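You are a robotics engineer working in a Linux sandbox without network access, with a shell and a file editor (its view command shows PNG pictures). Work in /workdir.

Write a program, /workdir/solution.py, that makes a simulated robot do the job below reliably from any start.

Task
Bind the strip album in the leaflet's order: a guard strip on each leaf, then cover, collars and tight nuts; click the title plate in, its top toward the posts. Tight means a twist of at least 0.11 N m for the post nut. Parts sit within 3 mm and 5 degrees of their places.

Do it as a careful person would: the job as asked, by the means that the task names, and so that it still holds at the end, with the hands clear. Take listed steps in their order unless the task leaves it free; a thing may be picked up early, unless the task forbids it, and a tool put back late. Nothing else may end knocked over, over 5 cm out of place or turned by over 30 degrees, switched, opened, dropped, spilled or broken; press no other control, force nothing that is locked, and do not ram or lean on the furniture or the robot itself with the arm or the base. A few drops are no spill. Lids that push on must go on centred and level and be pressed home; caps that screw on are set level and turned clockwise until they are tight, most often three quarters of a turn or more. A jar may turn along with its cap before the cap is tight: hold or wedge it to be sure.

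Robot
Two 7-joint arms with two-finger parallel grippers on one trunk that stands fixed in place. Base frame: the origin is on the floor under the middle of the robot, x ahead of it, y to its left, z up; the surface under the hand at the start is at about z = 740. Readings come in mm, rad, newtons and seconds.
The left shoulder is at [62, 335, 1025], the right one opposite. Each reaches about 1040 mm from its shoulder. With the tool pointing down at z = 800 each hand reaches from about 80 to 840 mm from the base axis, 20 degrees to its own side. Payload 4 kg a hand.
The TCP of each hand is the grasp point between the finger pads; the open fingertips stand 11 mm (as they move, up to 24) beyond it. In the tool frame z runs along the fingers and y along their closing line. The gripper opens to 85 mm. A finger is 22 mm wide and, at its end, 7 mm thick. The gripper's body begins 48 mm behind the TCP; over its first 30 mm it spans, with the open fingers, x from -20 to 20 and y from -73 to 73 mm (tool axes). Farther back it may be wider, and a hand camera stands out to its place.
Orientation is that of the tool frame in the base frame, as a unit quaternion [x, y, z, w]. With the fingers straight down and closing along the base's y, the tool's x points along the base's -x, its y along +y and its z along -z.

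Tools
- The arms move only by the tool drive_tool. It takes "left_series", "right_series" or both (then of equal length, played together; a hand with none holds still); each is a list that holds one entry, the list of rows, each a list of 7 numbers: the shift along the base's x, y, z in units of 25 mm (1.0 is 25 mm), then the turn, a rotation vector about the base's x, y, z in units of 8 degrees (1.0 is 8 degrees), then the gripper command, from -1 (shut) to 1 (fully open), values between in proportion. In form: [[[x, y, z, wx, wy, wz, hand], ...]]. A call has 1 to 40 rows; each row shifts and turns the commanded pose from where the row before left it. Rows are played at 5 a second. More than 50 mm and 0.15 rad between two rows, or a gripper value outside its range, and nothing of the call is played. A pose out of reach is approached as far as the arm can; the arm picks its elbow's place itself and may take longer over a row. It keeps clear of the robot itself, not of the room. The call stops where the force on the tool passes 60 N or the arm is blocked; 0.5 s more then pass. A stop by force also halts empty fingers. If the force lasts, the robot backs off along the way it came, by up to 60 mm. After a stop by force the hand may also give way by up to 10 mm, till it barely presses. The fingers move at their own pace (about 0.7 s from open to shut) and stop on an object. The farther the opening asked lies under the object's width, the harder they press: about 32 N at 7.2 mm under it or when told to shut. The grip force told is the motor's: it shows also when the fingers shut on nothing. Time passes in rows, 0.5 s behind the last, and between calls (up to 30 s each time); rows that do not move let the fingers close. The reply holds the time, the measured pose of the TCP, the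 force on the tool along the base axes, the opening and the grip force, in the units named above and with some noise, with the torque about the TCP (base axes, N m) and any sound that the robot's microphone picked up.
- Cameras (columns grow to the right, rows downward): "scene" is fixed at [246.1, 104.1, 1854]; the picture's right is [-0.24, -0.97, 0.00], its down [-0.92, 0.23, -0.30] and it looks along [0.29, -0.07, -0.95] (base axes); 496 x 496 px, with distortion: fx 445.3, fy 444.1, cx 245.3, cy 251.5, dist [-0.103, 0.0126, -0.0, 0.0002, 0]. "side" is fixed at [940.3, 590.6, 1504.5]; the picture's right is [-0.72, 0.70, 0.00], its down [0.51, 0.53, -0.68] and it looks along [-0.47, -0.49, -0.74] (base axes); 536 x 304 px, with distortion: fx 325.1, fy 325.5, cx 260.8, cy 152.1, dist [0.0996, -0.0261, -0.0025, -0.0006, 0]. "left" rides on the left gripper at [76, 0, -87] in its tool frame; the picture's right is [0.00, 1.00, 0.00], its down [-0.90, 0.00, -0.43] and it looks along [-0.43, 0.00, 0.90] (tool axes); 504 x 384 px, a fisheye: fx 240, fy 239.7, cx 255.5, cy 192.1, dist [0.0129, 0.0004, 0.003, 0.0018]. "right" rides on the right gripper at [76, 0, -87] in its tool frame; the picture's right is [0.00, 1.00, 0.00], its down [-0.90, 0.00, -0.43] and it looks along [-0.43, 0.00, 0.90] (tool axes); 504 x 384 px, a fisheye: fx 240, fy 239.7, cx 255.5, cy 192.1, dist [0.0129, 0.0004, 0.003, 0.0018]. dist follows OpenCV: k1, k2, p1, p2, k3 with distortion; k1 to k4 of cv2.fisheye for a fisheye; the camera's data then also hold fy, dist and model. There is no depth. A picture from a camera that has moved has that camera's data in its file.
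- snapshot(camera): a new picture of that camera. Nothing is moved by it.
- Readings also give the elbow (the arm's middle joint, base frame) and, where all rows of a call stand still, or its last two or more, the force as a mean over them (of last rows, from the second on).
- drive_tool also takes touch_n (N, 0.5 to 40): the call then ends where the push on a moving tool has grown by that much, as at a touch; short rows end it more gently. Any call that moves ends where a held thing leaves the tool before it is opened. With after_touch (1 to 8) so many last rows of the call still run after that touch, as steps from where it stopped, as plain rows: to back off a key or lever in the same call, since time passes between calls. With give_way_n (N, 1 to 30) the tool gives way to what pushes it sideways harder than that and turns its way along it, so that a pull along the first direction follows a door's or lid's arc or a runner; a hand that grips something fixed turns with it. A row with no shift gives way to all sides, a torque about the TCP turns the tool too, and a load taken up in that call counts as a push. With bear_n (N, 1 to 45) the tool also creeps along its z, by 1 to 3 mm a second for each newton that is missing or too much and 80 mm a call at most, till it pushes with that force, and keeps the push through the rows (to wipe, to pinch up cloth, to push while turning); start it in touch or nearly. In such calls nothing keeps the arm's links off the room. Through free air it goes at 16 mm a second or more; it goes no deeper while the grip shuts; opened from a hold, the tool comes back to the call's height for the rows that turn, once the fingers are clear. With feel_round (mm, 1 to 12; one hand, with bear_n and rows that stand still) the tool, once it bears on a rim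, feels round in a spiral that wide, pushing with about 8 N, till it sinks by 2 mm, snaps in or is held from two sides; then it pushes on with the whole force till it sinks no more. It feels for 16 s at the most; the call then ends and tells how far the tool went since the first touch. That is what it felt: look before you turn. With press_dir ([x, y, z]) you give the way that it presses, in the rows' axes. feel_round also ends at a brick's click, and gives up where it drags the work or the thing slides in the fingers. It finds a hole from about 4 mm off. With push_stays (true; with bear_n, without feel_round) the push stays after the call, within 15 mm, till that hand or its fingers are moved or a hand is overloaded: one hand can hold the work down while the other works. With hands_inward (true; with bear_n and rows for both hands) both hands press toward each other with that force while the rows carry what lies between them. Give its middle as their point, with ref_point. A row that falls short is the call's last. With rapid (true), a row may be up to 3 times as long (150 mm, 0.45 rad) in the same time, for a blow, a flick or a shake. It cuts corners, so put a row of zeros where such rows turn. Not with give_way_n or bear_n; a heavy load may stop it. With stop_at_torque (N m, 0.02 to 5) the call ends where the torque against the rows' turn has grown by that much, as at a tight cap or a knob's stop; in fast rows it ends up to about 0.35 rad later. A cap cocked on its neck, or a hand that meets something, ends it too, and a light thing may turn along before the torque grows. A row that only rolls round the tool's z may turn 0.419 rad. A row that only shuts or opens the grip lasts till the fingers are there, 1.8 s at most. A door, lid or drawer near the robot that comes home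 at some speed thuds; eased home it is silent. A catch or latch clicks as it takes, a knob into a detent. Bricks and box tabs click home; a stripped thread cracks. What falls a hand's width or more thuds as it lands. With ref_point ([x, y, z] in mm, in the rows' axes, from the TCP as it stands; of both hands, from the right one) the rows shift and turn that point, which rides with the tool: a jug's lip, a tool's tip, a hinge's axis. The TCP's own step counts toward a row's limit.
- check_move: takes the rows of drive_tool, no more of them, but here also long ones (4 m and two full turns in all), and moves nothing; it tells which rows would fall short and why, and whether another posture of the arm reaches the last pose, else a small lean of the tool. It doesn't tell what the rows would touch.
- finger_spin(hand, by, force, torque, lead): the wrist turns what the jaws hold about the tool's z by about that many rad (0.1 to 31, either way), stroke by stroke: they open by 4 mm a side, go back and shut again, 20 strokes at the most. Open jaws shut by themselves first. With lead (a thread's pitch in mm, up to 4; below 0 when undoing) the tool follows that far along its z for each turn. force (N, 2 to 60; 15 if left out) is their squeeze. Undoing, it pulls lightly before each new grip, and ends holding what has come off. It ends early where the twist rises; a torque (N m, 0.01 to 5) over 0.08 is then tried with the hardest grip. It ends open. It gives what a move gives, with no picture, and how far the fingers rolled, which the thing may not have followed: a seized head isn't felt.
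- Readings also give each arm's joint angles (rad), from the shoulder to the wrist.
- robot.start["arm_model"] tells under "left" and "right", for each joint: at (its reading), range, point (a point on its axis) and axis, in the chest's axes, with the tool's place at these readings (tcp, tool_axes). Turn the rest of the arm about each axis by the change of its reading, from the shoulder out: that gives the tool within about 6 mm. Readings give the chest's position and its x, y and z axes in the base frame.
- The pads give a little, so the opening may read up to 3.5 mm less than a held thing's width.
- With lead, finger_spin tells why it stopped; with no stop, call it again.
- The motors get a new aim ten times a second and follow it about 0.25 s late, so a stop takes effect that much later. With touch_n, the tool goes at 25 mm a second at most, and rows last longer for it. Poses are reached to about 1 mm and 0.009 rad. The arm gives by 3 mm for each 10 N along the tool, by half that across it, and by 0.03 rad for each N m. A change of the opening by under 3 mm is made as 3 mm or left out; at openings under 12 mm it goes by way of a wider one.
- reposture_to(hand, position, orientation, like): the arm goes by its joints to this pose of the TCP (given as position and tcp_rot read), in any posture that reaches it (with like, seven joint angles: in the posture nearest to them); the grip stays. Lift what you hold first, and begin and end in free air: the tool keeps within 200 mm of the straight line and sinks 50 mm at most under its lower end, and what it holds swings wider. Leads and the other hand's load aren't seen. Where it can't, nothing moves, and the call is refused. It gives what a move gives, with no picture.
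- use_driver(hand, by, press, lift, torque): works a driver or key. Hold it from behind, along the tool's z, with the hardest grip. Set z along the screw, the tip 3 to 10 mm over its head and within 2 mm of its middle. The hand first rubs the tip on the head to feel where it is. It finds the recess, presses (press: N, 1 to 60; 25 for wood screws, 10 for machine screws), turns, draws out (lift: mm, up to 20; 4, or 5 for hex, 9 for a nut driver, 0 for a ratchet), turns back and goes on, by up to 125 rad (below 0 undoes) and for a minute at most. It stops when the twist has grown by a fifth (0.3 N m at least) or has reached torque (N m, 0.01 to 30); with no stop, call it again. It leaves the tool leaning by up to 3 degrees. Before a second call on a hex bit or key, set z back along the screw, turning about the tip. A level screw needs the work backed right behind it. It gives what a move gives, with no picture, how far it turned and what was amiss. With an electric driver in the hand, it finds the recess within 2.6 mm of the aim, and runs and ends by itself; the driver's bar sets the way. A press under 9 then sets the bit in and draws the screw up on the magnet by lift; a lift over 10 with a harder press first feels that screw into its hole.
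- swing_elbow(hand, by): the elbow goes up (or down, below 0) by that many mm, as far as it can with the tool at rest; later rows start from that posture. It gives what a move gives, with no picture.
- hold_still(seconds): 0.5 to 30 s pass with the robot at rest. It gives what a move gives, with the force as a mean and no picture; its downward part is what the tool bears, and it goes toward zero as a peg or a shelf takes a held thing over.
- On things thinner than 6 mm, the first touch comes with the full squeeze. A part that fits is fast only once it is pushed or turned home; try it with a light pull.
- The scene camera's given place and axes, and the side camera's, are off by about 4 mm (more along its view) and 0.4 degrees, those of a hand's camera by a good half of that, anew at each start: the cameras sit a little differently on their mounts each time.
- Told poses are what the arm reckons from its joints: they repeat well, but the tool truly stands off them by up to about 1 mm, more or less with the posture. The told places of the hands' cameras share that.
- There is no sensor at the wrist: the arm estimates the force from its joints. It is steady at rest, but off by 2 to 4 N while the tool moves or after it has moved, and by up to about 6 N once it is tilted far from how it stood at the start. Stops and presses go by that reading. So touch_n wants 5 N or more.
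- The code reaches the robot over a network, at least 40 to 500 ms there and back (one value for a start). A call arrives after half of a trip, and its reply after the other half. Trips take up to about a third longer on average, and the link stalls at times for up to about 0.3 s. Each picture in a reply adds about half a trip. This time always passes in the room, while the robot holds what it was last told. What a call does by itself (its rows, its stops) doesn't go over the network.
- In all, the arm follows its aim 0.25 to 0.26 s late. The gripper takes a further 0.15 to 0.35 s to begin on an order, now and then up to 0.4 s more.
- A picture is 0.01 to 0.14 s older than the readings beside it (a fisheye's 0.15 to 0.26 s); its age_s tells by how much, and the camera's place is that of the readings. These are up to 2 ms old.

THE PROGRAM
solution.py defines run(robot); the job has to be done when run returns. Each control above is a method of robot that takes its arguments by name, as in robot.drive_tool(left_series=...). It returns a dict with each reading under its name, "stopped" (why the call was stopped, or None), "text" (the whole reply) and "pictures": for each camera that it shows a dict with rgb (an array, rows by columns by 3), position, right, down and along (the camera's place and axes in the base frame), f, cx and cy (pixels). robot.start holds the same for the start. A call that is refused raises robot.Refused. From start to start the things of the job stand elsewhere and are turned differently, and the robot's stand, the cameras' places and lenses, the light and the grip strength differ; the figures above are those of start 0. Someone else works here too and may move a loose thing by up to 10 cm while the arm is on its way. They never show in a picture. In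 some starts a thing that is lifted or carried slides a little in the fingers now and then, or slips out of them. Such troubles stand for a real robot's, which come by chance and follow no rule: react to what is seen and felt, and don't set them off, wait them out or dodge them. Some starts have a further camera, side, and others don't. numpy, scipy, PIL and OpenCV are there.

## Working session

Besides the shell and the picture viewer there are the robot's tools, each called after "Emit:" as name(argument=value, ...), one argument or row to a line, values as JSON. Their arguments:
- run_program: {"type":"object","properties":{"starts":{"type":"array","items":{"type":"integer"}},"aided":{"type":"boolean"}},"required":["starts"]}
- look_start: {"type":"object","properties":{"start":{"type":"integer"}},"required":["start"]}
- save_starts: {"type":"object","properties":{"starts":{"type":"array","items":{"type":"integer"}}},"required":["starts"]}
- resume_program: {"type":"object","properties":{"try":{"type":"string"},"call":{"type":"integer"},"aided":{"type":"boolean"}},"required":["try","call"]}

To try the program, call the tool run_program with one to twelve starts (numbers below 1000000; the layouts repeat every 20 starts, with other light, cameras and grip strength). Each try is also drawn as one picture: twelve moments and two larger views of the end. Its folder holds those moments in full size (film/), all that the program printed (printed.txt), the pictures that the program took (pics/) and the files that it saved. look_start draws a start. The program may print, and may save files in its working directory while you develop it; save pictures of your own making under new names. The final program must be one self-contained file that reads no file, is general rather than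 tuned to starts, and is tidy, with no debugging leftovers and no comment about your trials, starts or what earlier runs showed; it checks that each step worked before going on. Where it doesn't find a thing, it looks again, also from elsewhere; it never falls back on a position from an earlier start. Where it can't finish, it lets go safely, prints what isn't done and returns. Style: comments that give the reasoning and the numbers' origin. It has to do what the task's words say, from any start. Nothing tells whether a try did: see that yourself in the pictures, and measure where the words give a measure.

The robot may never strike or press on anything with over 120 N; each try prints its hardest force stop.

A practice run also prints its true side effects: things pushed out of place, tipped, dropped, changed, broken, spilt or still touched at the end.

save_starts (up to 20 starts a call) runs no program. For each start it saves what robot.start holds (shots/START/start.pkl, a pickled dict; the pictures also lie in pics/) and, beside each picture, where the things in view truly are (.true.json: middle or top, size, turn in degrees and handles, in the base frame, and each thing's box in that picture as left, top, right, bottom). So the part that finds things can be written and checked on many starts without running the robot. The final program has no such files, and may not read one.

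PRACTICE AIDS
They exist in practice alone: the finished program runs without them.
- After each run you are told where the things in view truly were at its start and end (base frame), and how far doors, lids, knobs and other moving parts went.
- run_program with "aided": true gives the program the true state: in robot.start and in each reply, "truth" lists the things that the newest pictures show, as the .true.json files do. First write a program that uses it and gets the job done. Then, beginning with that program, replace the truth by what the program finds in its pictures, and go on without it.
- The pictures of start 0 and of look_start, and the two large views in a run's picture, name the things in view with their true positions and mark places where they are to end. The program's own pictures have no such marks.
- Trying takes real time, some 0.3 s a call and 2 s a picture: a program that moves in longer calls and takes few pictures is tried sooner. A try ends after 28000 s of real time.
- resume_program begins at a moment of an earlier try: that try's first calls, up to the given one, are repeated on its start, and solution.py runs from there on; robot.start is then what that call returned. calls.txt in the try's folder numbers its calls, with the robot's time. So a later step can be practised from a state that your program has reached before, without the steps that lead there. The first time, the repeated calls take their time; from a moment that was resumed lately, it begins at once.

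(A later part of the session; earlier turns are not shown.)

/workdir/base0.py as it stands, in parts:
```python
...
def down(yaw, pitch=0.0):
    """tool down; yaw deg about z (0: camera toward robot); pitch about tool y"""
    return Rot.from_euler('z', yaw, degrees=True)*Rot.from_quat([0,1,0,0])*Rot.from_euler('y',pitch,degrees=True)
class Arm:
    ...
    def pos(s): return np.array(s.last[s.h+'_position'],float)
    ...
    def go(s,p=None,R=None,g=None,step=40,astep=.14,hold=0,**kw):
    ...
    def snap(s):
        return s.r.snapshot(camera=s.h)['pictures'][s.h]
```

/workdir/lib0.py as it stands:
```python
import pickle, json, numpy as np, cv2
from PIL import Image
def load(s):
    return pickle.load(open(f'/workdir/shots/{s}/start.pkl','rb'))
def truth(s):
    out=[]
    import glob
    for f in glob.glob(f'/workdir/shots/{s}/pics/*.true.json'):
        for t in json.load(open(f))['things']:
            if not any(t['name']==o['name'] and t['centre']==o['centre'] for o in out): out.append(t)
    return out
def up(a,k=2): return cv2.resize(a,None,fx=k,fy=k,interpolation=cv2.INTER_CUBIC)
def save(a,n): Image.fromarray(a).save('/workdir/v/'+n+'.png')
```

Emit:
run_program(
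  starts=[0],
  aided=true,
)

```text
start 0: the program ran to its end; ended at 47 s after 32 calls; force stops 0; side effects: none; picture: runs/002_start0/film.png
truly, at the start (base frame, mm): album back board middle [584.0, -2.0, 773.0], turned -173.0 degrees; yellow album leaf middle [595.0, -171.0, 753.0], turned -75.0 degrees; guard strip middle [416.0, 369.0, 752.0], turned -90.0 degrees; blue album leaf middle [431.0, 165.0, 753.0], turned -97.0 degrees; guard strip middle [461.0, 368.0, 752.0], turned -90.0 degrees; red album leaf middle [511.0, -194.0, 753.0], turned -75.0 degrees; guard strip middle [506.0, 368.0, 752.0], turned -90.0 degrees; green album leaf middle [604.0, 143.0, 753.0], turned -97.0 degrees; guard strip middle [551.0, 368.0, 752.0], turned -90.0 degrees; orange album leaf middle [427.0, -216.0, 753.0], turned -75.0 degrees; guard strip middle [596.0, 368.0, 752.0], turned -90.0 degrees; purple album leaf middle [517.0, 154.0, 753.0], turned -97.0 degrees; guard strip middle [641.0, 367.0, 752.0], turned -90.0 degrees; album cover middle [483.0, -409.0, 753.0], turned -117.0 degrees; post collar middle [682.0, -136.0, 743.0], turned 67.0 degrees; post collar middle [674.0, 175.0, 743.0], turned -48.0 degrees
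truly, at the end (base frame, mm): album back board middle [584.0, -2.0, 773.0], turned -173.0 degrees; yellow album leaf middle [595.0, -171.0, 753.0], turned -75.0 degrees; guard strip middle [416.0, 369.0, 752.0], turned -90.0 degrees; blue album leaf middle [431.0, 165.0, 753.0], turned -97.0 degrees; guard strip middle [461.0, 368.0, 752.0], turned -90.0 degrees; red album leaf middle [511.0, -194.0, 753.0], turned -75.0 degrees; guard strip middle [506.0, 368.0, 752.0], turned -90.0 degrees; green album leaf middle [604.0, 143.0, 753.0], turned -97.0 degrees; guard strip middle [551.0, 368.0, 752.0], turned -90.0 degrees; orange album leaf middle [427.0, -216.0, 753.0], turned -75.0 degrees; guard strip middle [596.0, 368.0, 752.0], turned -90.0 degrees; purple album leaf middle [517.0, 154.0, 753.0], turned -97.0 degrees; guard strip middle [641.0, 367.0, 752.0], turned -90.0 degrees; album cover middle [483.0, -409.0, 753.0], turned -117.0 degrees; post collar middle [682.0, -136.0, 743.0], turned 67.0 degrees; post collar middle [674.0, 175.0, 743.0], turned -48.0 degrees
 a turn about the tool's z of: [6.283, -1.571]
chest position: [0.1, 0.0, 1024.9]
chest axes: [[1.0, 0.0001, 0.0], [-0.0001, 1.0, 0.0], [0.0, 0.0, 1.0]]
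dict_keys(['stopped', 'text', 'clock', 'left_position', 'left_tcp_rot', 'left_force', 'left_ft_torque', 'left_finger_gap', 'left_gripper_force', 'left_joint angles', 'left_elbow', 'right_position', 'right_tcp_rot', 'right_force', 'right_ft_torque', 'right_finger_gap', 'right_gripper_force', 'right_joint angles', 'right_elbow', "right joints allow a turn about the tool's z of", 'chest position', 'chest axes', 'truth', 'pictures'])
taken
dict_keys(['stopped', 'text', 'taken', 'truth', 'pictures'])
go right [680. -60. 930.] err [-0.5  0.9 -0.6] [ 0.11 -0.07  0.02] F [-1.1, 1.9, 1.7] gap 85.3 0.1 t 4.5 None []
go right [680. 100. 930.] err [-0.1 -0.7  0.4] [ 0.02 -0.07 -0.11] F [-2.9, -0.1, -0.4] gap 85.3 0.1 t 7.8 None []
go right [680. -60. 830.] err [-0.4  1.1 -0.9] [ 0.02 -0.07 -0.11] F [-2.0, -0.1, 0.7] gap 85.3 0.2 t 11.2 None []
go right [584. -20. 850.] err [-0.9  1.7 -0.3] [ 0.   -0.23  0.11] F [-2.8, 2.1, 0.2] gap 85.3 0.1 t 13.7 None []
go right [584. -22. 800.] err [-0.3 -0.3 -0.4] [-0.01  0.11 -0.35] F [-1.0, 0.3, 0.8] gap 85.3 0.1 t 16.6 None []
go right [584. -20. 850.] err [-0.6  0.7 -0.1] [ 0.   -0.11  0.11] F [0.0, 0.5, -0.1] gap 85.3 0.1 t 18.7 None []
go right [470. -85. 770.] err [-0.6  0.3  0.1] [ 0.11 -0.34  0.11] F [-0.9, 0.7, 0.3] gap 85.3 0.1 t 20.6 None []
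go right [470. -85. 850.] err [ 0.  -0.1  0.2] [ 0.11 -0.23  0.11] F [-1.5, 0.3, 0.4] gap 85.3 0.1 t 22.7 None []
go right [ 500. -194.  790.] err [-0.4  0.3 -0.1] [-0.03  0.23  0.06] F [-1.0, -0.1, -0.7] gap 85.3 0.0 t 25.2 None []
go right [ 460. -390.  790.] err [-0.6 -0.6  0.2] [ 0.14  0.08 -0.07] F [-0.7, 2.2, 0.8] gap 85.3 0.0 t 28.2 None []
go right [ 430. -380.  765.] err [-0.2 -0.3 -0.6] [0.03 0.11 0.07] F [0.7, -0.3, 1.8] gap 85.3 0.0 t 31.1 None []
go right [ 430. -380.  800.] err [-0.2 -0.6  0. ] [-0.03 -0.11  0.07] F [-1.8, 1.0, 0.5] gap 85.3 0.0 t 33.0 None []
go right [ 483. -409.  790.] err [-0.1 -0.3  0. ] [ 0.22 -0.14  0.09] F [0.8, 0.4, -0.6] gap 85.3 0.2 t 36.6 None []
go right [ 483. -409.  900.] err [-0.5 -0.1  0.9] [ 0.12 -0.2   0.18] F [0.1, 0.4, -0.9] gap 85.3 0.1 t 39.0 None []
go left [506. 368. 800.] err [-0.3 -0.1 55.6] [ -0.    -0.16 -23.51] F [0.1, 0.6, -0.8] gap 85.3 0.0 t 43.0 None []
go left [506. 368. 900.] err [-1.9  1.4 22. ] [ -0.24  -0.08 -23.51] F [0.7, 0.2, -1.1] gap 85.3 0.0 t 45.4 None []
```

```bash
cd /workdir; ls -R runs/002_start0 | head -90; cat runs/002_start0/printed.txt | cut -c1-600 | head -40; cat runs/002_start0/calls.txt | cut -c1-200 | head -12
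```

```text
runs/002_start0:
calls.txt
film
film.png
pics
printed.txt
solution.py

runs/002_start0/film:
00_0s.png
01_8s.png
02_14s.png
03_14s.png
04_19s.png
05_25s.png
06_31s.png
07_37s.png
08_43s.png
09_43s.png
10_47s.png
11_47s.png

runs/002_start0/pics:
000_left.json
000_left.png
000_right.json
000_right.png
000_scene.json
000_scene.png
000_side.json
000_side.png
002_right.json
002_right.png
004_right.json
004_right.png
007_right.json
007_right.png
009_right.json
009_right.png
012_right.json
012_right.png
014_right.json
014_right.png
018_right.json
018_right.png
022_right.json
022_right.png
024_right.json
024_right.png
027_right.json
027_right.png
031_right.json
031_right.png
033_right.json
033_right.png
036_left.json
036_left.png
038_left.json
038_left.png
039_scene.json
039_scene.png
[{'name': 'album back board', 'centre': [584.0, -2.0, 773.0], 'size': [150.0, 60.0, 66.0], 'yaw': -173.0, 'tilt': 0, 'foot_top_z': [740.0, 805.0]}, {'name': 'yellow album leaf', 'centre': [595.0, -171.0, 753.0], 'size': [144.0, 56.0, 6.0], 'yaw': -75.0, 'tilt': 0, 'foot_top_z': [750.0, 756.0]}, {'name': 'guard strip', 'centre': [416.0, 369.0, 752.0], 'size': [144.0, 15.0, 4.0], 'yaw': -90.0, 'tilt': 0, 'foot_top_z': [750.0, 754.0]}, {'name': 'blue album leaf', 'centre': [431.0, 165.0, 753.0], 'size': [144.0, 56.0, 6.0], 'yaw': -97.0, 'tilt': 0, 'foot_top_z': [750.0, 756.0]}, {'name': 'guard st
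['Refused', '__class__', '__delattr__', '__dict__', '__dir__', '__doc__', '__eq__', '__firstlineno__', '__format__', '__ge__', '__getattr__', '__getattribute__', '__getstate__', '__gt__', '__hash__', '__init__', '__init_subclass__', '__le__', '__lt__', '__module__', '__ne__', '__new__', '__reduce__', '__reduce_ex__', '__repr__', '__setattr__', '__sizeof__', '__static_attributes__', '__str__', '__subclasshook__', '__weakref__', '_answer', '_n', 'start']
go right [560.  40. 950.] err [-0.4  0.5 -0.3] [ 0.21  0.09 -0.29] F [-3.2, -0.2, 0.4] gap 85.3 0.0 t 1.9 None []
clock: 1.9
left_position: [508.6, 366.3, 1016.5]
left_tcp_rot: [0.0, 1.0, 0.0, 0.0]
left_force: [-1.3, 0.9, 0.5]
left_ft_torque: [-0.19, -0.14, -0.02]
left_finger_gap: 85.3
left_gripper_force: 0.1
left_joint angles: [0.375, 0.405, 0.677, 1.522, -0.258, 1.307, -2.812]
left_elbow: [219.8, 274.0, 1409.9]
right_position: [559.6, 40.5, 949.7]
right_tcp_rot: [0.003, 0.954, 0.001, 0.3]
right_force: [-3.2, -0.2, 0.4]
right_ft_torque: [0.17, -0.28, 0.06]
right_finger_gap: 85.3
right_gripper_force: 0.0
right_joint angles: [0.747, 0.586, -0.164, 1.576, 0.857, 0.75, 1.691]
right_elbow: [233.9, -176.0, 1376.1]
right joints allow a turn about the tool's z of: [6.283, -1.571]
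chest position: [0.1, 0.0, 1024.9]
chest axes: [[1.0, 0.0001, 0.0], [-0.0001, 1.0, 0.0], [0.0, 0.0, 1.0]]
dict_keys(['stopped', 'text', 'clock', 'left_position', 'left_tcp_rot', 'left_force', 'left_ft_torque', 'left_finger_gap', 'left_gripper_force', 'left_joint angles', 'left_elbow', 'right_position', 'right_tcp_rot', 'right_force', 'right_ft_torque', 'right_finger_gap', 'right_gripper_force', 'right_joint angles', 'right_elbow', "right joints allow a turn about the tool's z of", 'chest position', 'chest axes', 'truth', 'pictures'])
taken
dict_keys(['stopped', 'text', 'taken', 'truth', 'pictures'])
go right [680. -60. 930.] err [-0.5  0.9 -0.6] [ 0.11 -0.07  0.02] F [-1.1, 1.9, 1.7] gap 85.3 0.1 t 4.5 None []
go right [680. 100. 930.] err [-0.1 -0.7  0.4] [ 0.02 -0.07 -0.11] F [-2.9, -0.1, -0.4] gap 85.3 0.1 t 7.8 None []
go right [680. -60. 830.] err [-0.4  1.1 -0.9] [ 0.02 -0.07 -0.11] F [-2.0, -0.1, 0.7] gap 85.3 0.2 t 11.2 None []
go right [584. -20. 850.] err [-0.9  1.7 -0.3] [ 0.   -0.23  0.11] F [-2.8, 2.1, 0.2] gap 85.3 0.1 t 13.7 None []
go right [584. -22. 800.] err [-0.3 -0.3 -0.4] [-0.01  0.11 -0.35] F [-1.0, 0.3, 0.8] gap 85.3 0.1 t 16.6 None []
go right [584. -20. 850.] err [-0.6  0.7 -0.1] [ 0.   -0.11  0.11] F [0.0, 0.5, -0.1] gap 85.3 0.1 t 18.7 None []
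go right [470. -85. 770.] err [-0.6  0.3  0.1] [ 0.11 -0.34  0.11] F [-0.9, 0.7, 0.3] gap 85.3 0.1 t 20.6 None []
go right [470. -85. 850.] err [ 0.  -0.1  0.2] [ 0.11 -0.23  0.11] F [-1.5, 0.3, 0.4] gap 85.3 0.1 t 22.7 None []
go right [ 500. -194.  790.] err [-0.4  0.3 -0.1] [-0.03  0.23  0.06] F [-1.0, -0.1, -0.7] gap 85.3 0.0 t 25.2 None []
go right [ 460. -390.  790.] err [-0.6 -0.6  0.2] [ 0.14  0.08 -0.07] F [-0.7, 2.2, 0.8] gap 85.3 0.0 t 28.2 None []
go right [ 430. -380.  765.] err [-0.2 -0.3 -0.6] [0.03 0.11 0.07] F [0.7, -0.3, 1.8] gap 85.3 0.0 t 31.1 None []
go right [ 430. -380.  800.] err [-0.2 -0.6  0. ] [-0.03 -0.11  0.07] F [-1.8, 1.0, 0.5] gap 85.3 0.0 t 33.0 None []
go right [ 483. -409.  790.] err [-0.1 -0.3  0. ] [ 0.22 -0.14  0.09] F [0.8, 0.4, -0.6] gap 85.3 0.2 t 36.6 None []
go right [ 483. -409.  900.] err [-0.5 -0.1  0.9] [ 0.12 -0.2   0.18] F [0.1, 0.4, -0.9] gap 85.3 0.1 t 39.0 None []
1 1.9 s drive_tool
2 2.4 s snapshot
3 4.5 s drive_tool
4 5.0 s snapshot
5 7.8 s drive_tool
6 8.2 s snapshot
7 11.2 s drive_tool
8 11.7 s snapshot
9 13.7 s drive_tool
10 14.2 s snapshot
11 16.6 s drive_tool
12 17.1 s snapshot
```

View /workdir/runs/002_start0/film.png

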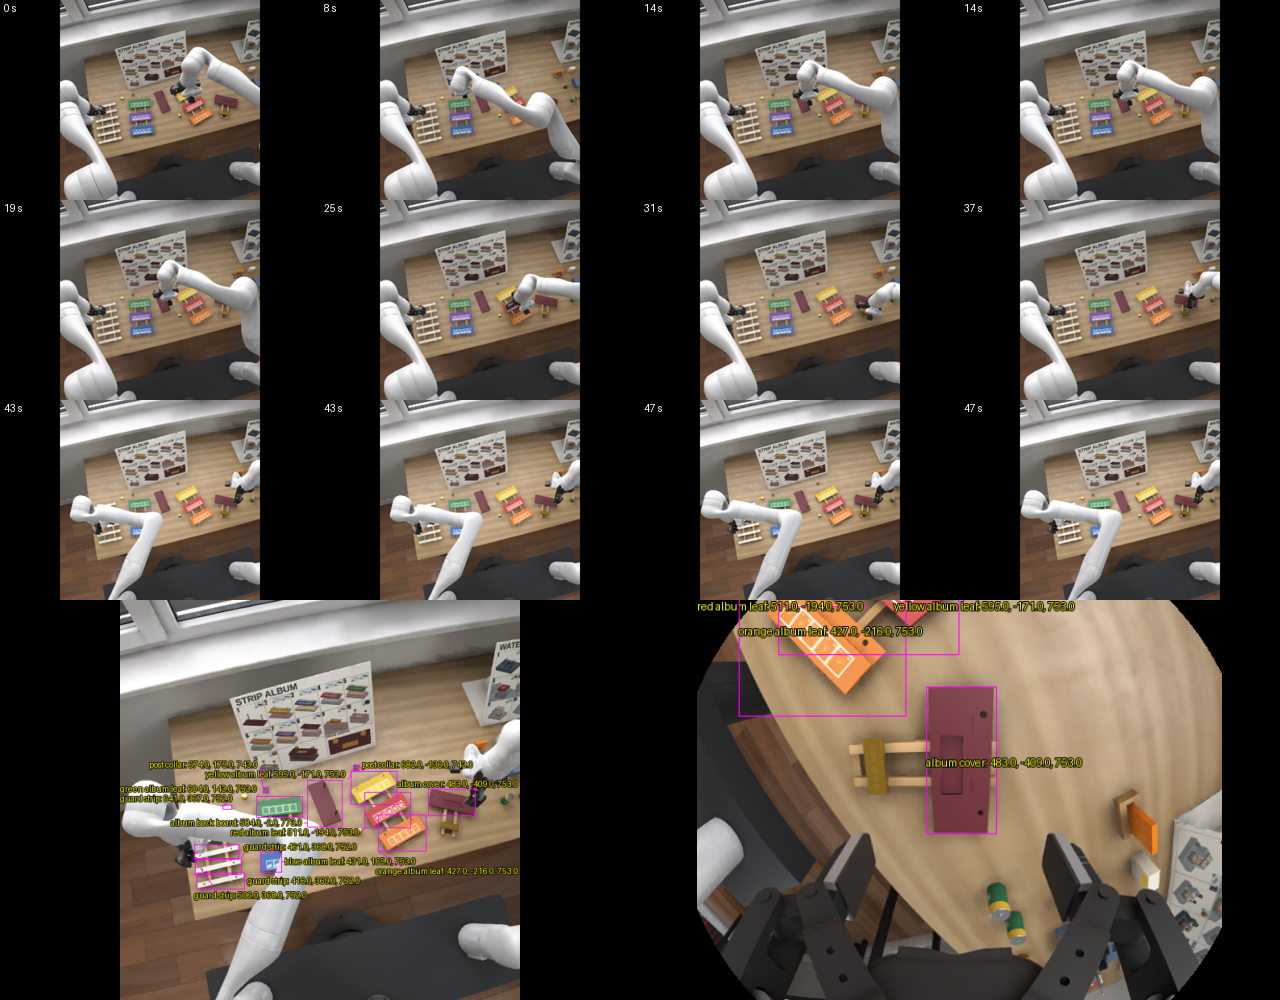

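```bash
cd /workdir; cat >> lib0.py <<'E'
import glob,os
def pic(run,n):
    f=glob.glob(f'/workdir/runs/{run}*/pics/{n:03d}_*.png')[0]
    d=json.load(open(f[:-4]+'.json')); d={k:(np.array(v) if isinstance(v,list) else v) for k,v in d.items()}
    d['rgb']=np.array(Image.open(f).convert('RGB')); return d
def grid(ims,n):
    ims=list(ims)
    h=max(i.shape[0] for i in ims); w=max(i.shape[1] for i in ims)
    ims=[np.pad(i if i.ndim==3 else np.dstack([i]*3),((0,h-i.shape[0]),(0,w-i.shape[1]),(0,0))) for i in ims]
    while len(ims)%n: ims.append(ims[0]*0)
    return np.vstack([np.hstack(ims[i:i+n]) for i in range(0,len(ims),n)])
E
python3 -c "
from lib0 import *
save(grid([up(pic('002',n)['rgb'][::-1,::-1],1.6) for n in (2,4,7,9)],2),'a')
save(grid([up(pic('002',n)['rgb'],1.6) for n in (12,14,18,22)],2),'b')
save(grid([up(pic('002',n)['rgb'],1.6) for n in (24,27,31,36)],2),'c')
"
```

```text
(no output)
```

View /workdir/v/a.png

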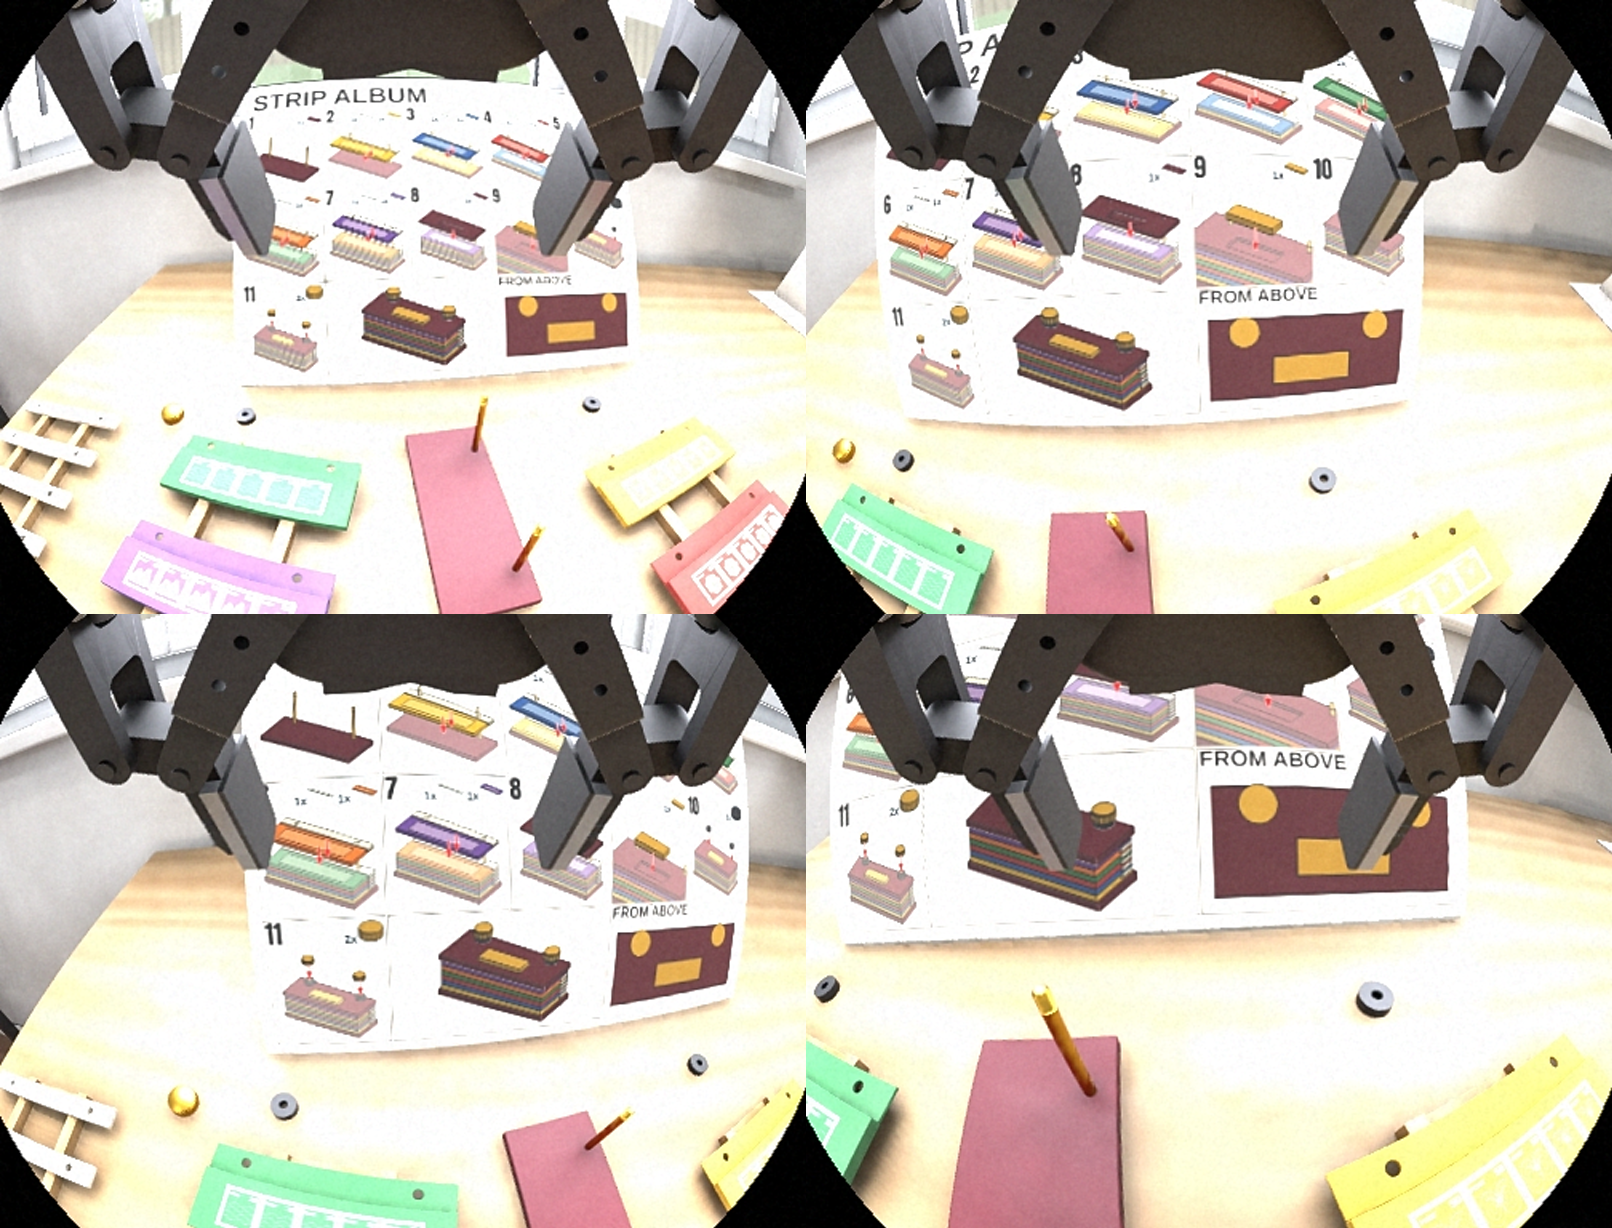

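View /workdir/v/b.png

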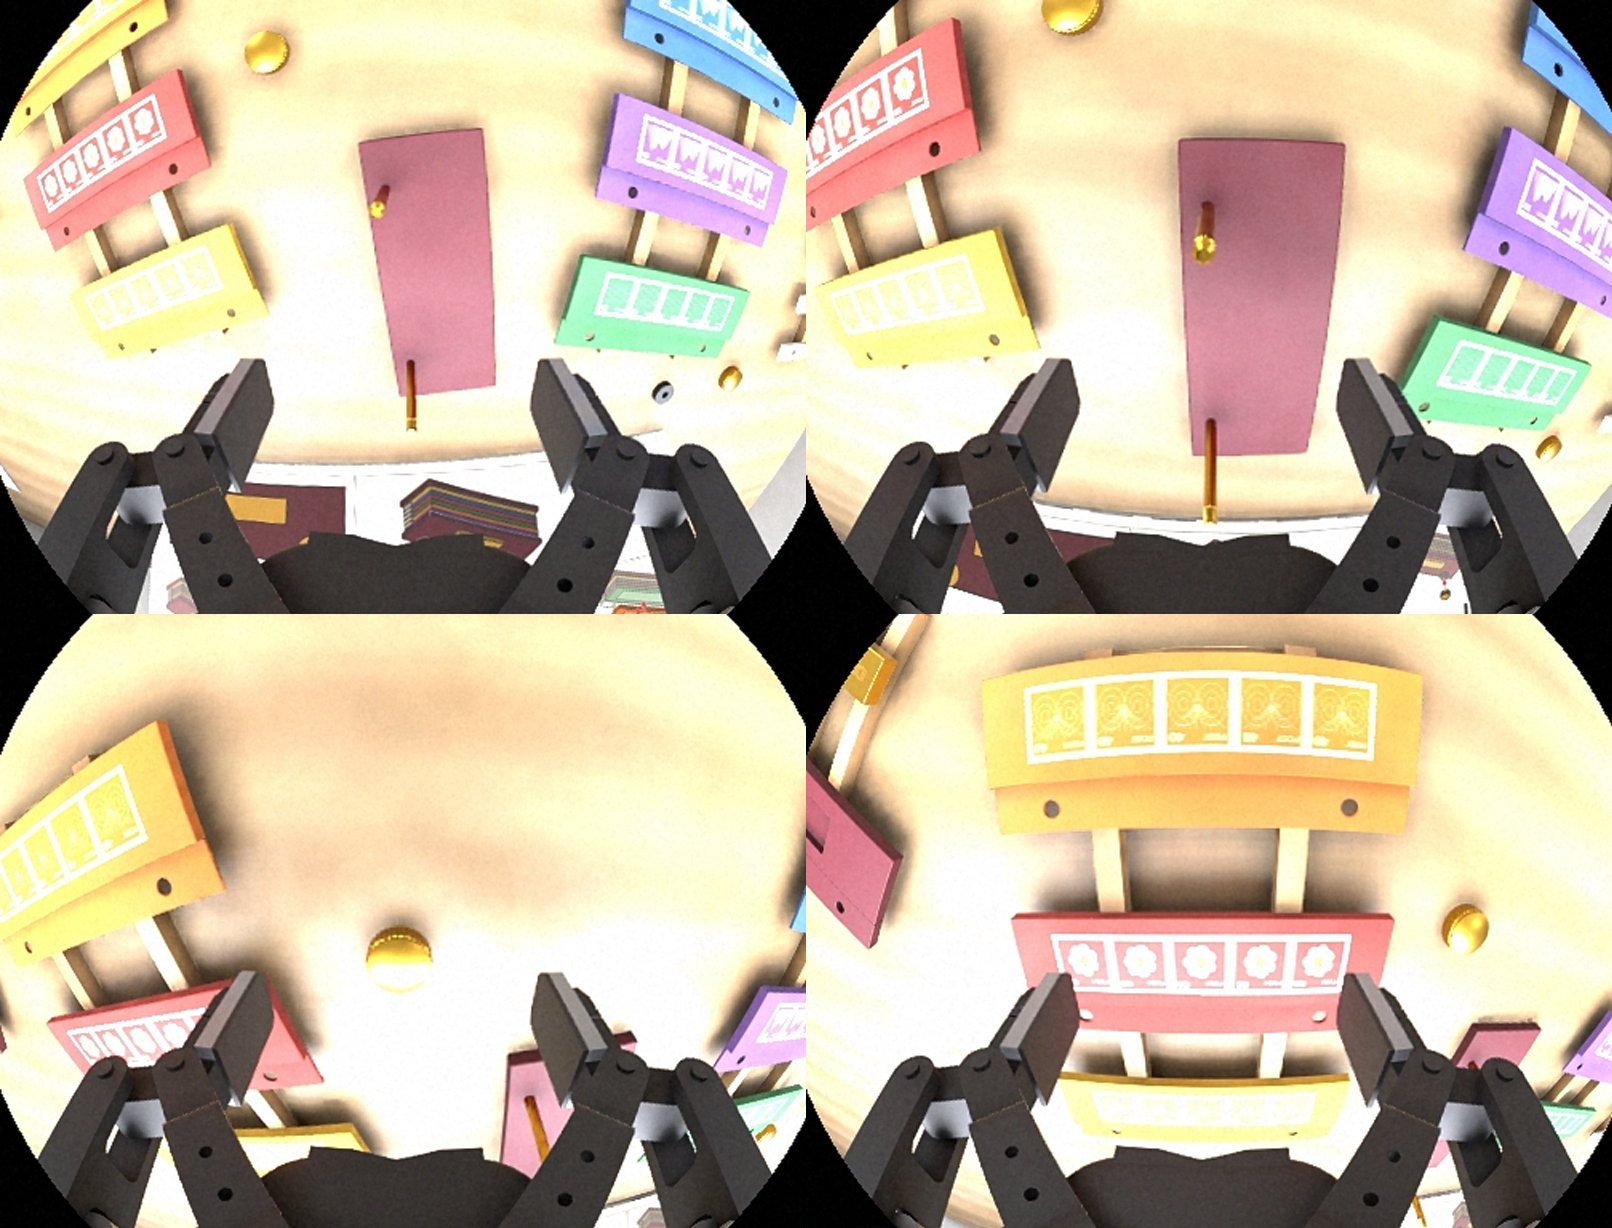

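View /workdir/v/c.png

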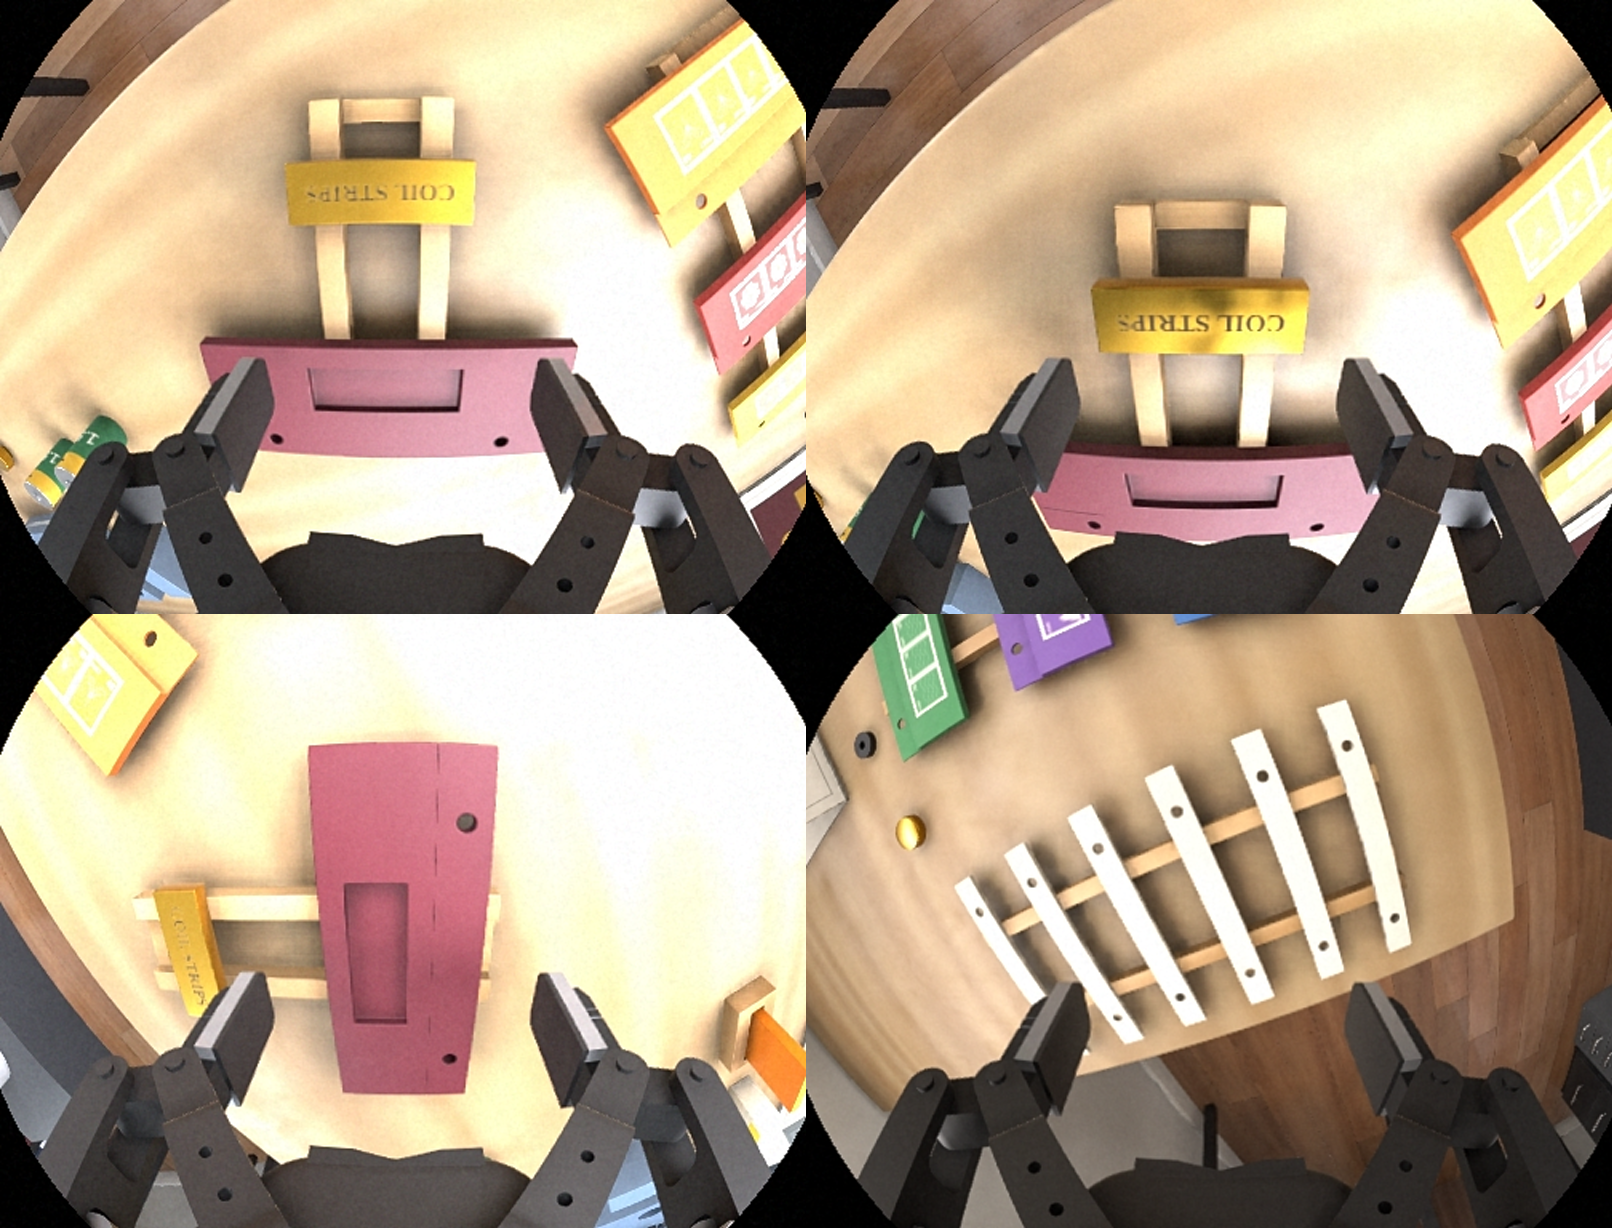

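```bash
cd /workdir; cat >> lib0.py <<'E'
def axes(p):
    M=np.array([p['right'],p['down'],p['along']],float); u,_,vt=np.linalg.svd(M); return u@vt
def project(p,P):
    c=(np.asarray(P,float)-p['position'])@axes(p).T; k=p['dist']
    if p['model']=='fisheye':
        r=np.hypot(c[...,0],c[...,1])+1e-9; t=np.arctan2(r,c[...,2]); t2=t*t
        s=t*(1+t2*(k[0]+t2*(k[1]+t2*(k[2]+t2*k[3]))))/r
        x=c[...,0]*s; y=c[...,1]*s
    else:
        a=c[...,0]/c[...,2]; b=c[...,1]/c[...,2]; r2=a*a+b*b; s=1+r2*(k[0]+r2*(k[1]+r2*k[4]))
        x=a*s+2*k[2]*a*b+k[3]*(r2+2*a*a); y=b*s+k[2]*(r2+2*b*b)+2*k[3]*a*b
    return np.stack([x*p['f']+p['cx'],y*p['fy']+p['cy']],-1)
def ray(p,uv):
    uv=np.asarray(uv,float); x=(uv[...,0]-p['cx'])/p['f']; y=(uv[...,1]-p['cy'])/p['fy']; k=p['dist']
    d=np.hypot(x,y)+1e-9; t=d.copy()
    for _ in range(10):
        t2=t*t; t=d/(1+t2*(k[0]+t2*(k[1]+t2*(k[2]+t2*k[3]))))
    return np.stack([x/d*np.sin(t),y/d*np.sin(t),np.cos(t)],-1)@axes(p)
def onz(p,uv,z):
    r=ray(p,uv); return p['position']+r*((z-p['position'][2])/r[...,2])[...,None]
def rect(p,c,yaw,z,w,h,res=.2,gridmm=0):
    a=np.radians(yaw); X=np.array([np.cos(a),np.sin(a),0]); Y=np.array([-np.sin(a),np.cos(a),0])
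    u,v=np.meshgrid(np.arange(-w/2,w/2+1e-6,res),np.arange(h/2,-h/2-1e-6,-res))
    P=np.array([c[0],c[1],z])+u[...,None]*X+v[...,None]*Y
    m=project(p,P).astype(np.float32)
    im=cv2.remap(p['rgb'],m[...,0],m[...,1],cv2.INTER_CUBIC)
    if gridmm:
        g=(np.abs(u/gridmm-np.round(u/gridmm))<res/gridmm/2)&(np.abs(v/gridmm-np.round(v/gridmm))<res/gridmm*2.5)|(np.abs(v/gridmm-np.round(v/gridmm))<res/gridmm/2)&(np.abs(u/gridmm-np.round(u/gridmm))<res/gridmm*2.5)
        im[g]=(0,255,255)
    return im
E
cat base0.py > solution.py; cat >> solution.py <<'E'
def run(robot):
    T={t['name']:t for t in robot.start['truth']}
    R=Arm(robot,'right'); L=Arm(robot,'left')
    def loc(t,x,y,z):
        a=np.radians(t['yaw']); return np.array([t['centre'][0]+x*np.cos(a)-y*np.sin(a),t['centre'][1]+x*np.sin(a)+y*np.cos(a),z])
    b=T['album back board']; y=b['yaw']
    R.go(loc(b,0,20,860),down(y),hold=2); R.snap()
    R.go(loc(b,0,20,825),hold=2); R.snap()
    R.go(loc(b,0,0,825),hold=2); R.snap()
    R.go(loc(b,0,-20,825),hold=2); R.snap()
    R.go(loc(b,24,20,825),hold=2); R.snap()
    R.go(loc(b,24,20,775),hold=2); R.snap()
    R.go(loc(b,-10,20,775),hold=2); R.snap()
    R.go(loc(b,-40,20,775),hold=2); R.snap()
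    R.go(loc(b,-40,20,850),hold=2)
    R.go(loc(b,0,20,850),down(y+90),hold=2); R.snap()
    R.go(loc(b,50,20,850),hold=2)
    R.go(loc(b,50,30,775),hold=2); R.snap()
    R.go(loc(b,50,30,790),down(y+90,-35),hold=2); R.snap()
    R.go(loc(b,50,60,790),hold=2); R.snap()
    R.go(loc(b,50,30,860),down(y+90),hold=2)
    R.go(loc(b,0,20,860),down(y-180),hold=2); R.snap()
    R.go(loc(b,0,20,825),hold=2); R.snap()
    R.go(loc(b,0,20,860),hold=2)
    l=T['red album leaf']; y=l['yaw']
    R.go(loc(l,0,0,860),down(y),hold=2); R.snap()
    R.go(loc(l,0,0,800),hold=2); R.snap()
    R.go(loc(l,24,20,772),hold=2); R.snap()
    R.go(loc(l,-60,0,785),down(y,-25),hold=2); R.snap()
    R.go(loc(l,0,0,860),down(y),hold=2)
    l=T['album cover']; y=l['yaw']
    R.go(loc(l,0,0,800),down(y),hold=2); R.snap()
    R.go(loc(l,24,20,772),hold=2); R.snap()
    R.go(loc(l,70,-10,772),hold=2); R.snap()
    R.go(loc(l,70,-75,772),hold=2); R.snap()
    R.go(loc(l,0,-75,790),hold=2); R.snap()
    R.go(loc(l,-20,-75,785),down(y,-35),hold=2); R.snap()
    R.go(loc(l,0,-75,800),down(y+90),hold=2); R.snap()
    R.go(loc(l,0,-75,785),down(y+90,-35),hold=2); R.snap()
    R.go([428,-293,820],down(0),hold=2); R.snap()
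    R.go([428,-293,775],down(0),hold=2); R.snap()
    R.go([490,-310,775],down(0),hold=2); R.snap()
    for g in (1,.35,-.65):
        R.go([520,-380,785],down(0),g=g,hold=4); R.snap()
        r=R.go([520,-380,745],step=1.0,touch_n=6); print(r['text'])
        r=robot.hold_still(seconds=.5); print(r['right_position'],r['right_force'])
        R.p=R.pos()
        R.go([520,-380,785],hold=2)
    R.go([470,60,850],g=1,hold=2); R.snap()
    R.go([480,50,780],hold=2); R.snap()
    R.go([480,50,785],down(0,-35),hold=2); R.snap()
E
```

```text
(no output)
```

Emit:
run_program(
  starts=[13],
  aided=true,
)

```text
start 13: the program ran to its end; ended at 104 s after 84 calls; force stops 0; side effects: none; picture: runs/003_start13/film.png
truly, at the start (base frame, mm): album back board middle [589.0, 38.0, 773.0], turned -83.0 degrees; yellow album leaf middle [672.0, -163.0, 753.0], turned -93.0 degrees; guard strip middle [421.0, 377.0, 752.0], turned -90.0 degrees; blue album leaf middle [460.0, 198.0, 753.0], turned -85.0 degrees; guard strip middle [466.0, 376.0, 752.0], turned -90.0 degrees; red album leaf middle [585.0, -159.0, 753.0], turned -93.0 degrees; guard strip middle [511.0, 376.0, 752.0], turned -90.0 degrees; green album leaf middle [634.0, 213.0, 753.0], turned -85.0 degrees; guard strip middle [556.0, 376.0, 752.0], turned -90.0 degrees; orange album leaf middle [498.0, -155.0, 753.0], turned -93.0 degrees; guard strip middle [601.0, 376.0, 752.0], turned -90.0 degrees; purple album leaf middle [547.0, 205.0, 753.0], turned -85.0 degrees; guard strip middle [646.0, 376.0, 752.0], turned -90.0 degrees; album cover middle [711.0, -356.0, 753.0], turned -93.0 degrees; post collar middle [409.0, -3.0, 743.0], turned -115.0 degrees; post collar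 middle [428.0, -293.0, 743.0], turned -72.0 degrees
truly, at the end (base frame, mm): album back board middle [589.0, 38.0, 773.0], turned -83.0 degrees; yellow album leaf middle [672.0, -163.0, 753.0], turned -93.0 degrees; guard strip middle [421.0, 377.0, 752.0], turned -90.0 degrees; blue album leaf middle [461.0, 195.0, 753.0], turned -84.0 degrees; guard strip middle [466.0, 376.0, 752.0], turned -90.0 degrees; red album leaf middle [585.0, -159.0, 753.0], turned -93.0 degrees; guard strip middle [511.0, 376.0, 752.0], turned -90.0 degrees; green album leaf middle [634.0, 213.0, 753.0], turned -85.0 degrees; guard strip middle [556.0, 376.0, 752.0], turned -90.0 degrees; orange album leaf middle [505.0, -116.0, 753.0], turned -110.0 degrees; guard strip middle [601.0, 376.0, 752.0], turned -90.0 degrees; purple album leaf middle [547.0, 205.0, 753.0], turned -85.0 degrees; guard strip middle [646.0, 376.0, 752.0], turned -90.0 degrees; album cover middle [711.0, -356.0, 753.0], turned -93.0 degrees; post collar middle [409.0, -3.0, 743.0], turned -115.0 degrees; post collar middle [428.0, -293.0, 743.0], turned -72.0 degrees
 0.25]
right_finger_gap: 57.4
right_gripper_force: 0.2
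right_joint angles: [-0.459, 1.677, -1.794, 1.826, 1.607, 1.937, 3.056]
right_elbow: [430.0, -527.1, 987.0]
right joints allow a turn about the tool's z of: [6.109, 0.0]
chest position: [-0.1, 0.0, 1024.9]
chest axes: [[1.0, 0.0, 0.0], [0.0, 1.0, 0.0], [0.0, 0.0, 1.0]]
stopped in row 36 (right hand): the force on the tool changed by as much as was asked; the commanded pose now lies on the row's line, as far along as the tool got
[485.1, -267.9, 761.0] [0.8, 1.5, 0.7]
go right [ 520. -380.  785.] err [-34.9 112.1 -24. ] [-4.42  6.26 72.54] F [0.8, 1.3, 0.6] gap 57.4 0.4 t 89.4 None []
go right [ 520. -380.  785.] err [-33.6 112.1 -19.3] [-4.42  6.01 72.38] F [3.1, -1.1, 8.7] gap 15.6 2.6 t 91.9 None []
go right [ 520. -380.  745.] err [-34.6 112.3  20.6] [-4.42  6.01 72.38] F [-0.2, -0.8, 0.4] gap 14.8 0.0 t 93.6 stopped in row 4 (right hand): the force on the tool changed by as much as was asked; the commanded pose now lies on the row's line, as far along as the tool got []
clock: 93.6
left_position: [506.5, 361.8, 1054.0]
left_tcp_rot: [0.0, 1.0, -0.001, 0.0]
left_force: [-0.4, 2.1, 1.3]
left_ft_torque: [-0.31, 0.02, -0.06]
left_finger_gap: 85.1
left_gripper_force: 0.0
left_joint angles: [0.592, 0.457, 1.051, 1.449, -0.396, 1.463, -2.686]
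left_elbow: [222.9, 231.1, 1399.9]
right_position: [485.4, -267.7, 765.6]
right_tcp_rot: [-0.59, 0.805, -0.036, -0.049]
right_force: [-0.2, -0.8, 0.4]
right_ft_torque: [0.17, 0.11, 0.13]
right_finger_gap: 14.8
right_gripper_force: 0.0
right_joint angles: [-0.461, 1.662, -1.792, 1.826, 1.593, 1.93, 3.053]
right_elbow: [429.9, -528.1, 993.0]
right joints allow a turn about the tool's z of: [6.109, 0.0]
chest position: [-0.1, 0.0, 1024.9]
chest axes: [[1.0, 0.0, 0.0], [0.0, 1.0, 0.0], [0.0, 0.0, 1.0]]
stopped in row 4 (right hand): the force on the tool changed by as much as was asked; the commanded pose now lies on the row's line, as far along as the tool got
[484.5, -267.6, 765.8] [0.8, -1.5, -0.5]
go right [ 520. -380.  785.] err [-35.7 109.3 -19.2] [-4.05  6.5  72.38] F [0.0, -0.4, 1.2] gap 14.8 0.2 t 95.7 None []
go right [470.  60. 850.] err [-36.3 109.2 -20.2] [-4.29  6.5  72.21] F [-0.5, -0.1, 0.8] gap 85.1 0.1 t 99.1 None []
go right [480.  50. 780.] err [-35.9 109.1 -18.4] [-4.42  6.14 72.29] F [-1.1, 0.1, 3.7] gap 85.5 1.3 t 100.9 None []
go right [480.  50. 785.] err [-37.9 111.6 -15.9] [-44.32   6.37  56.98] F [-3.7, -1.1, 3.6] gap 85.5 0.1 t 103.2 None []
```

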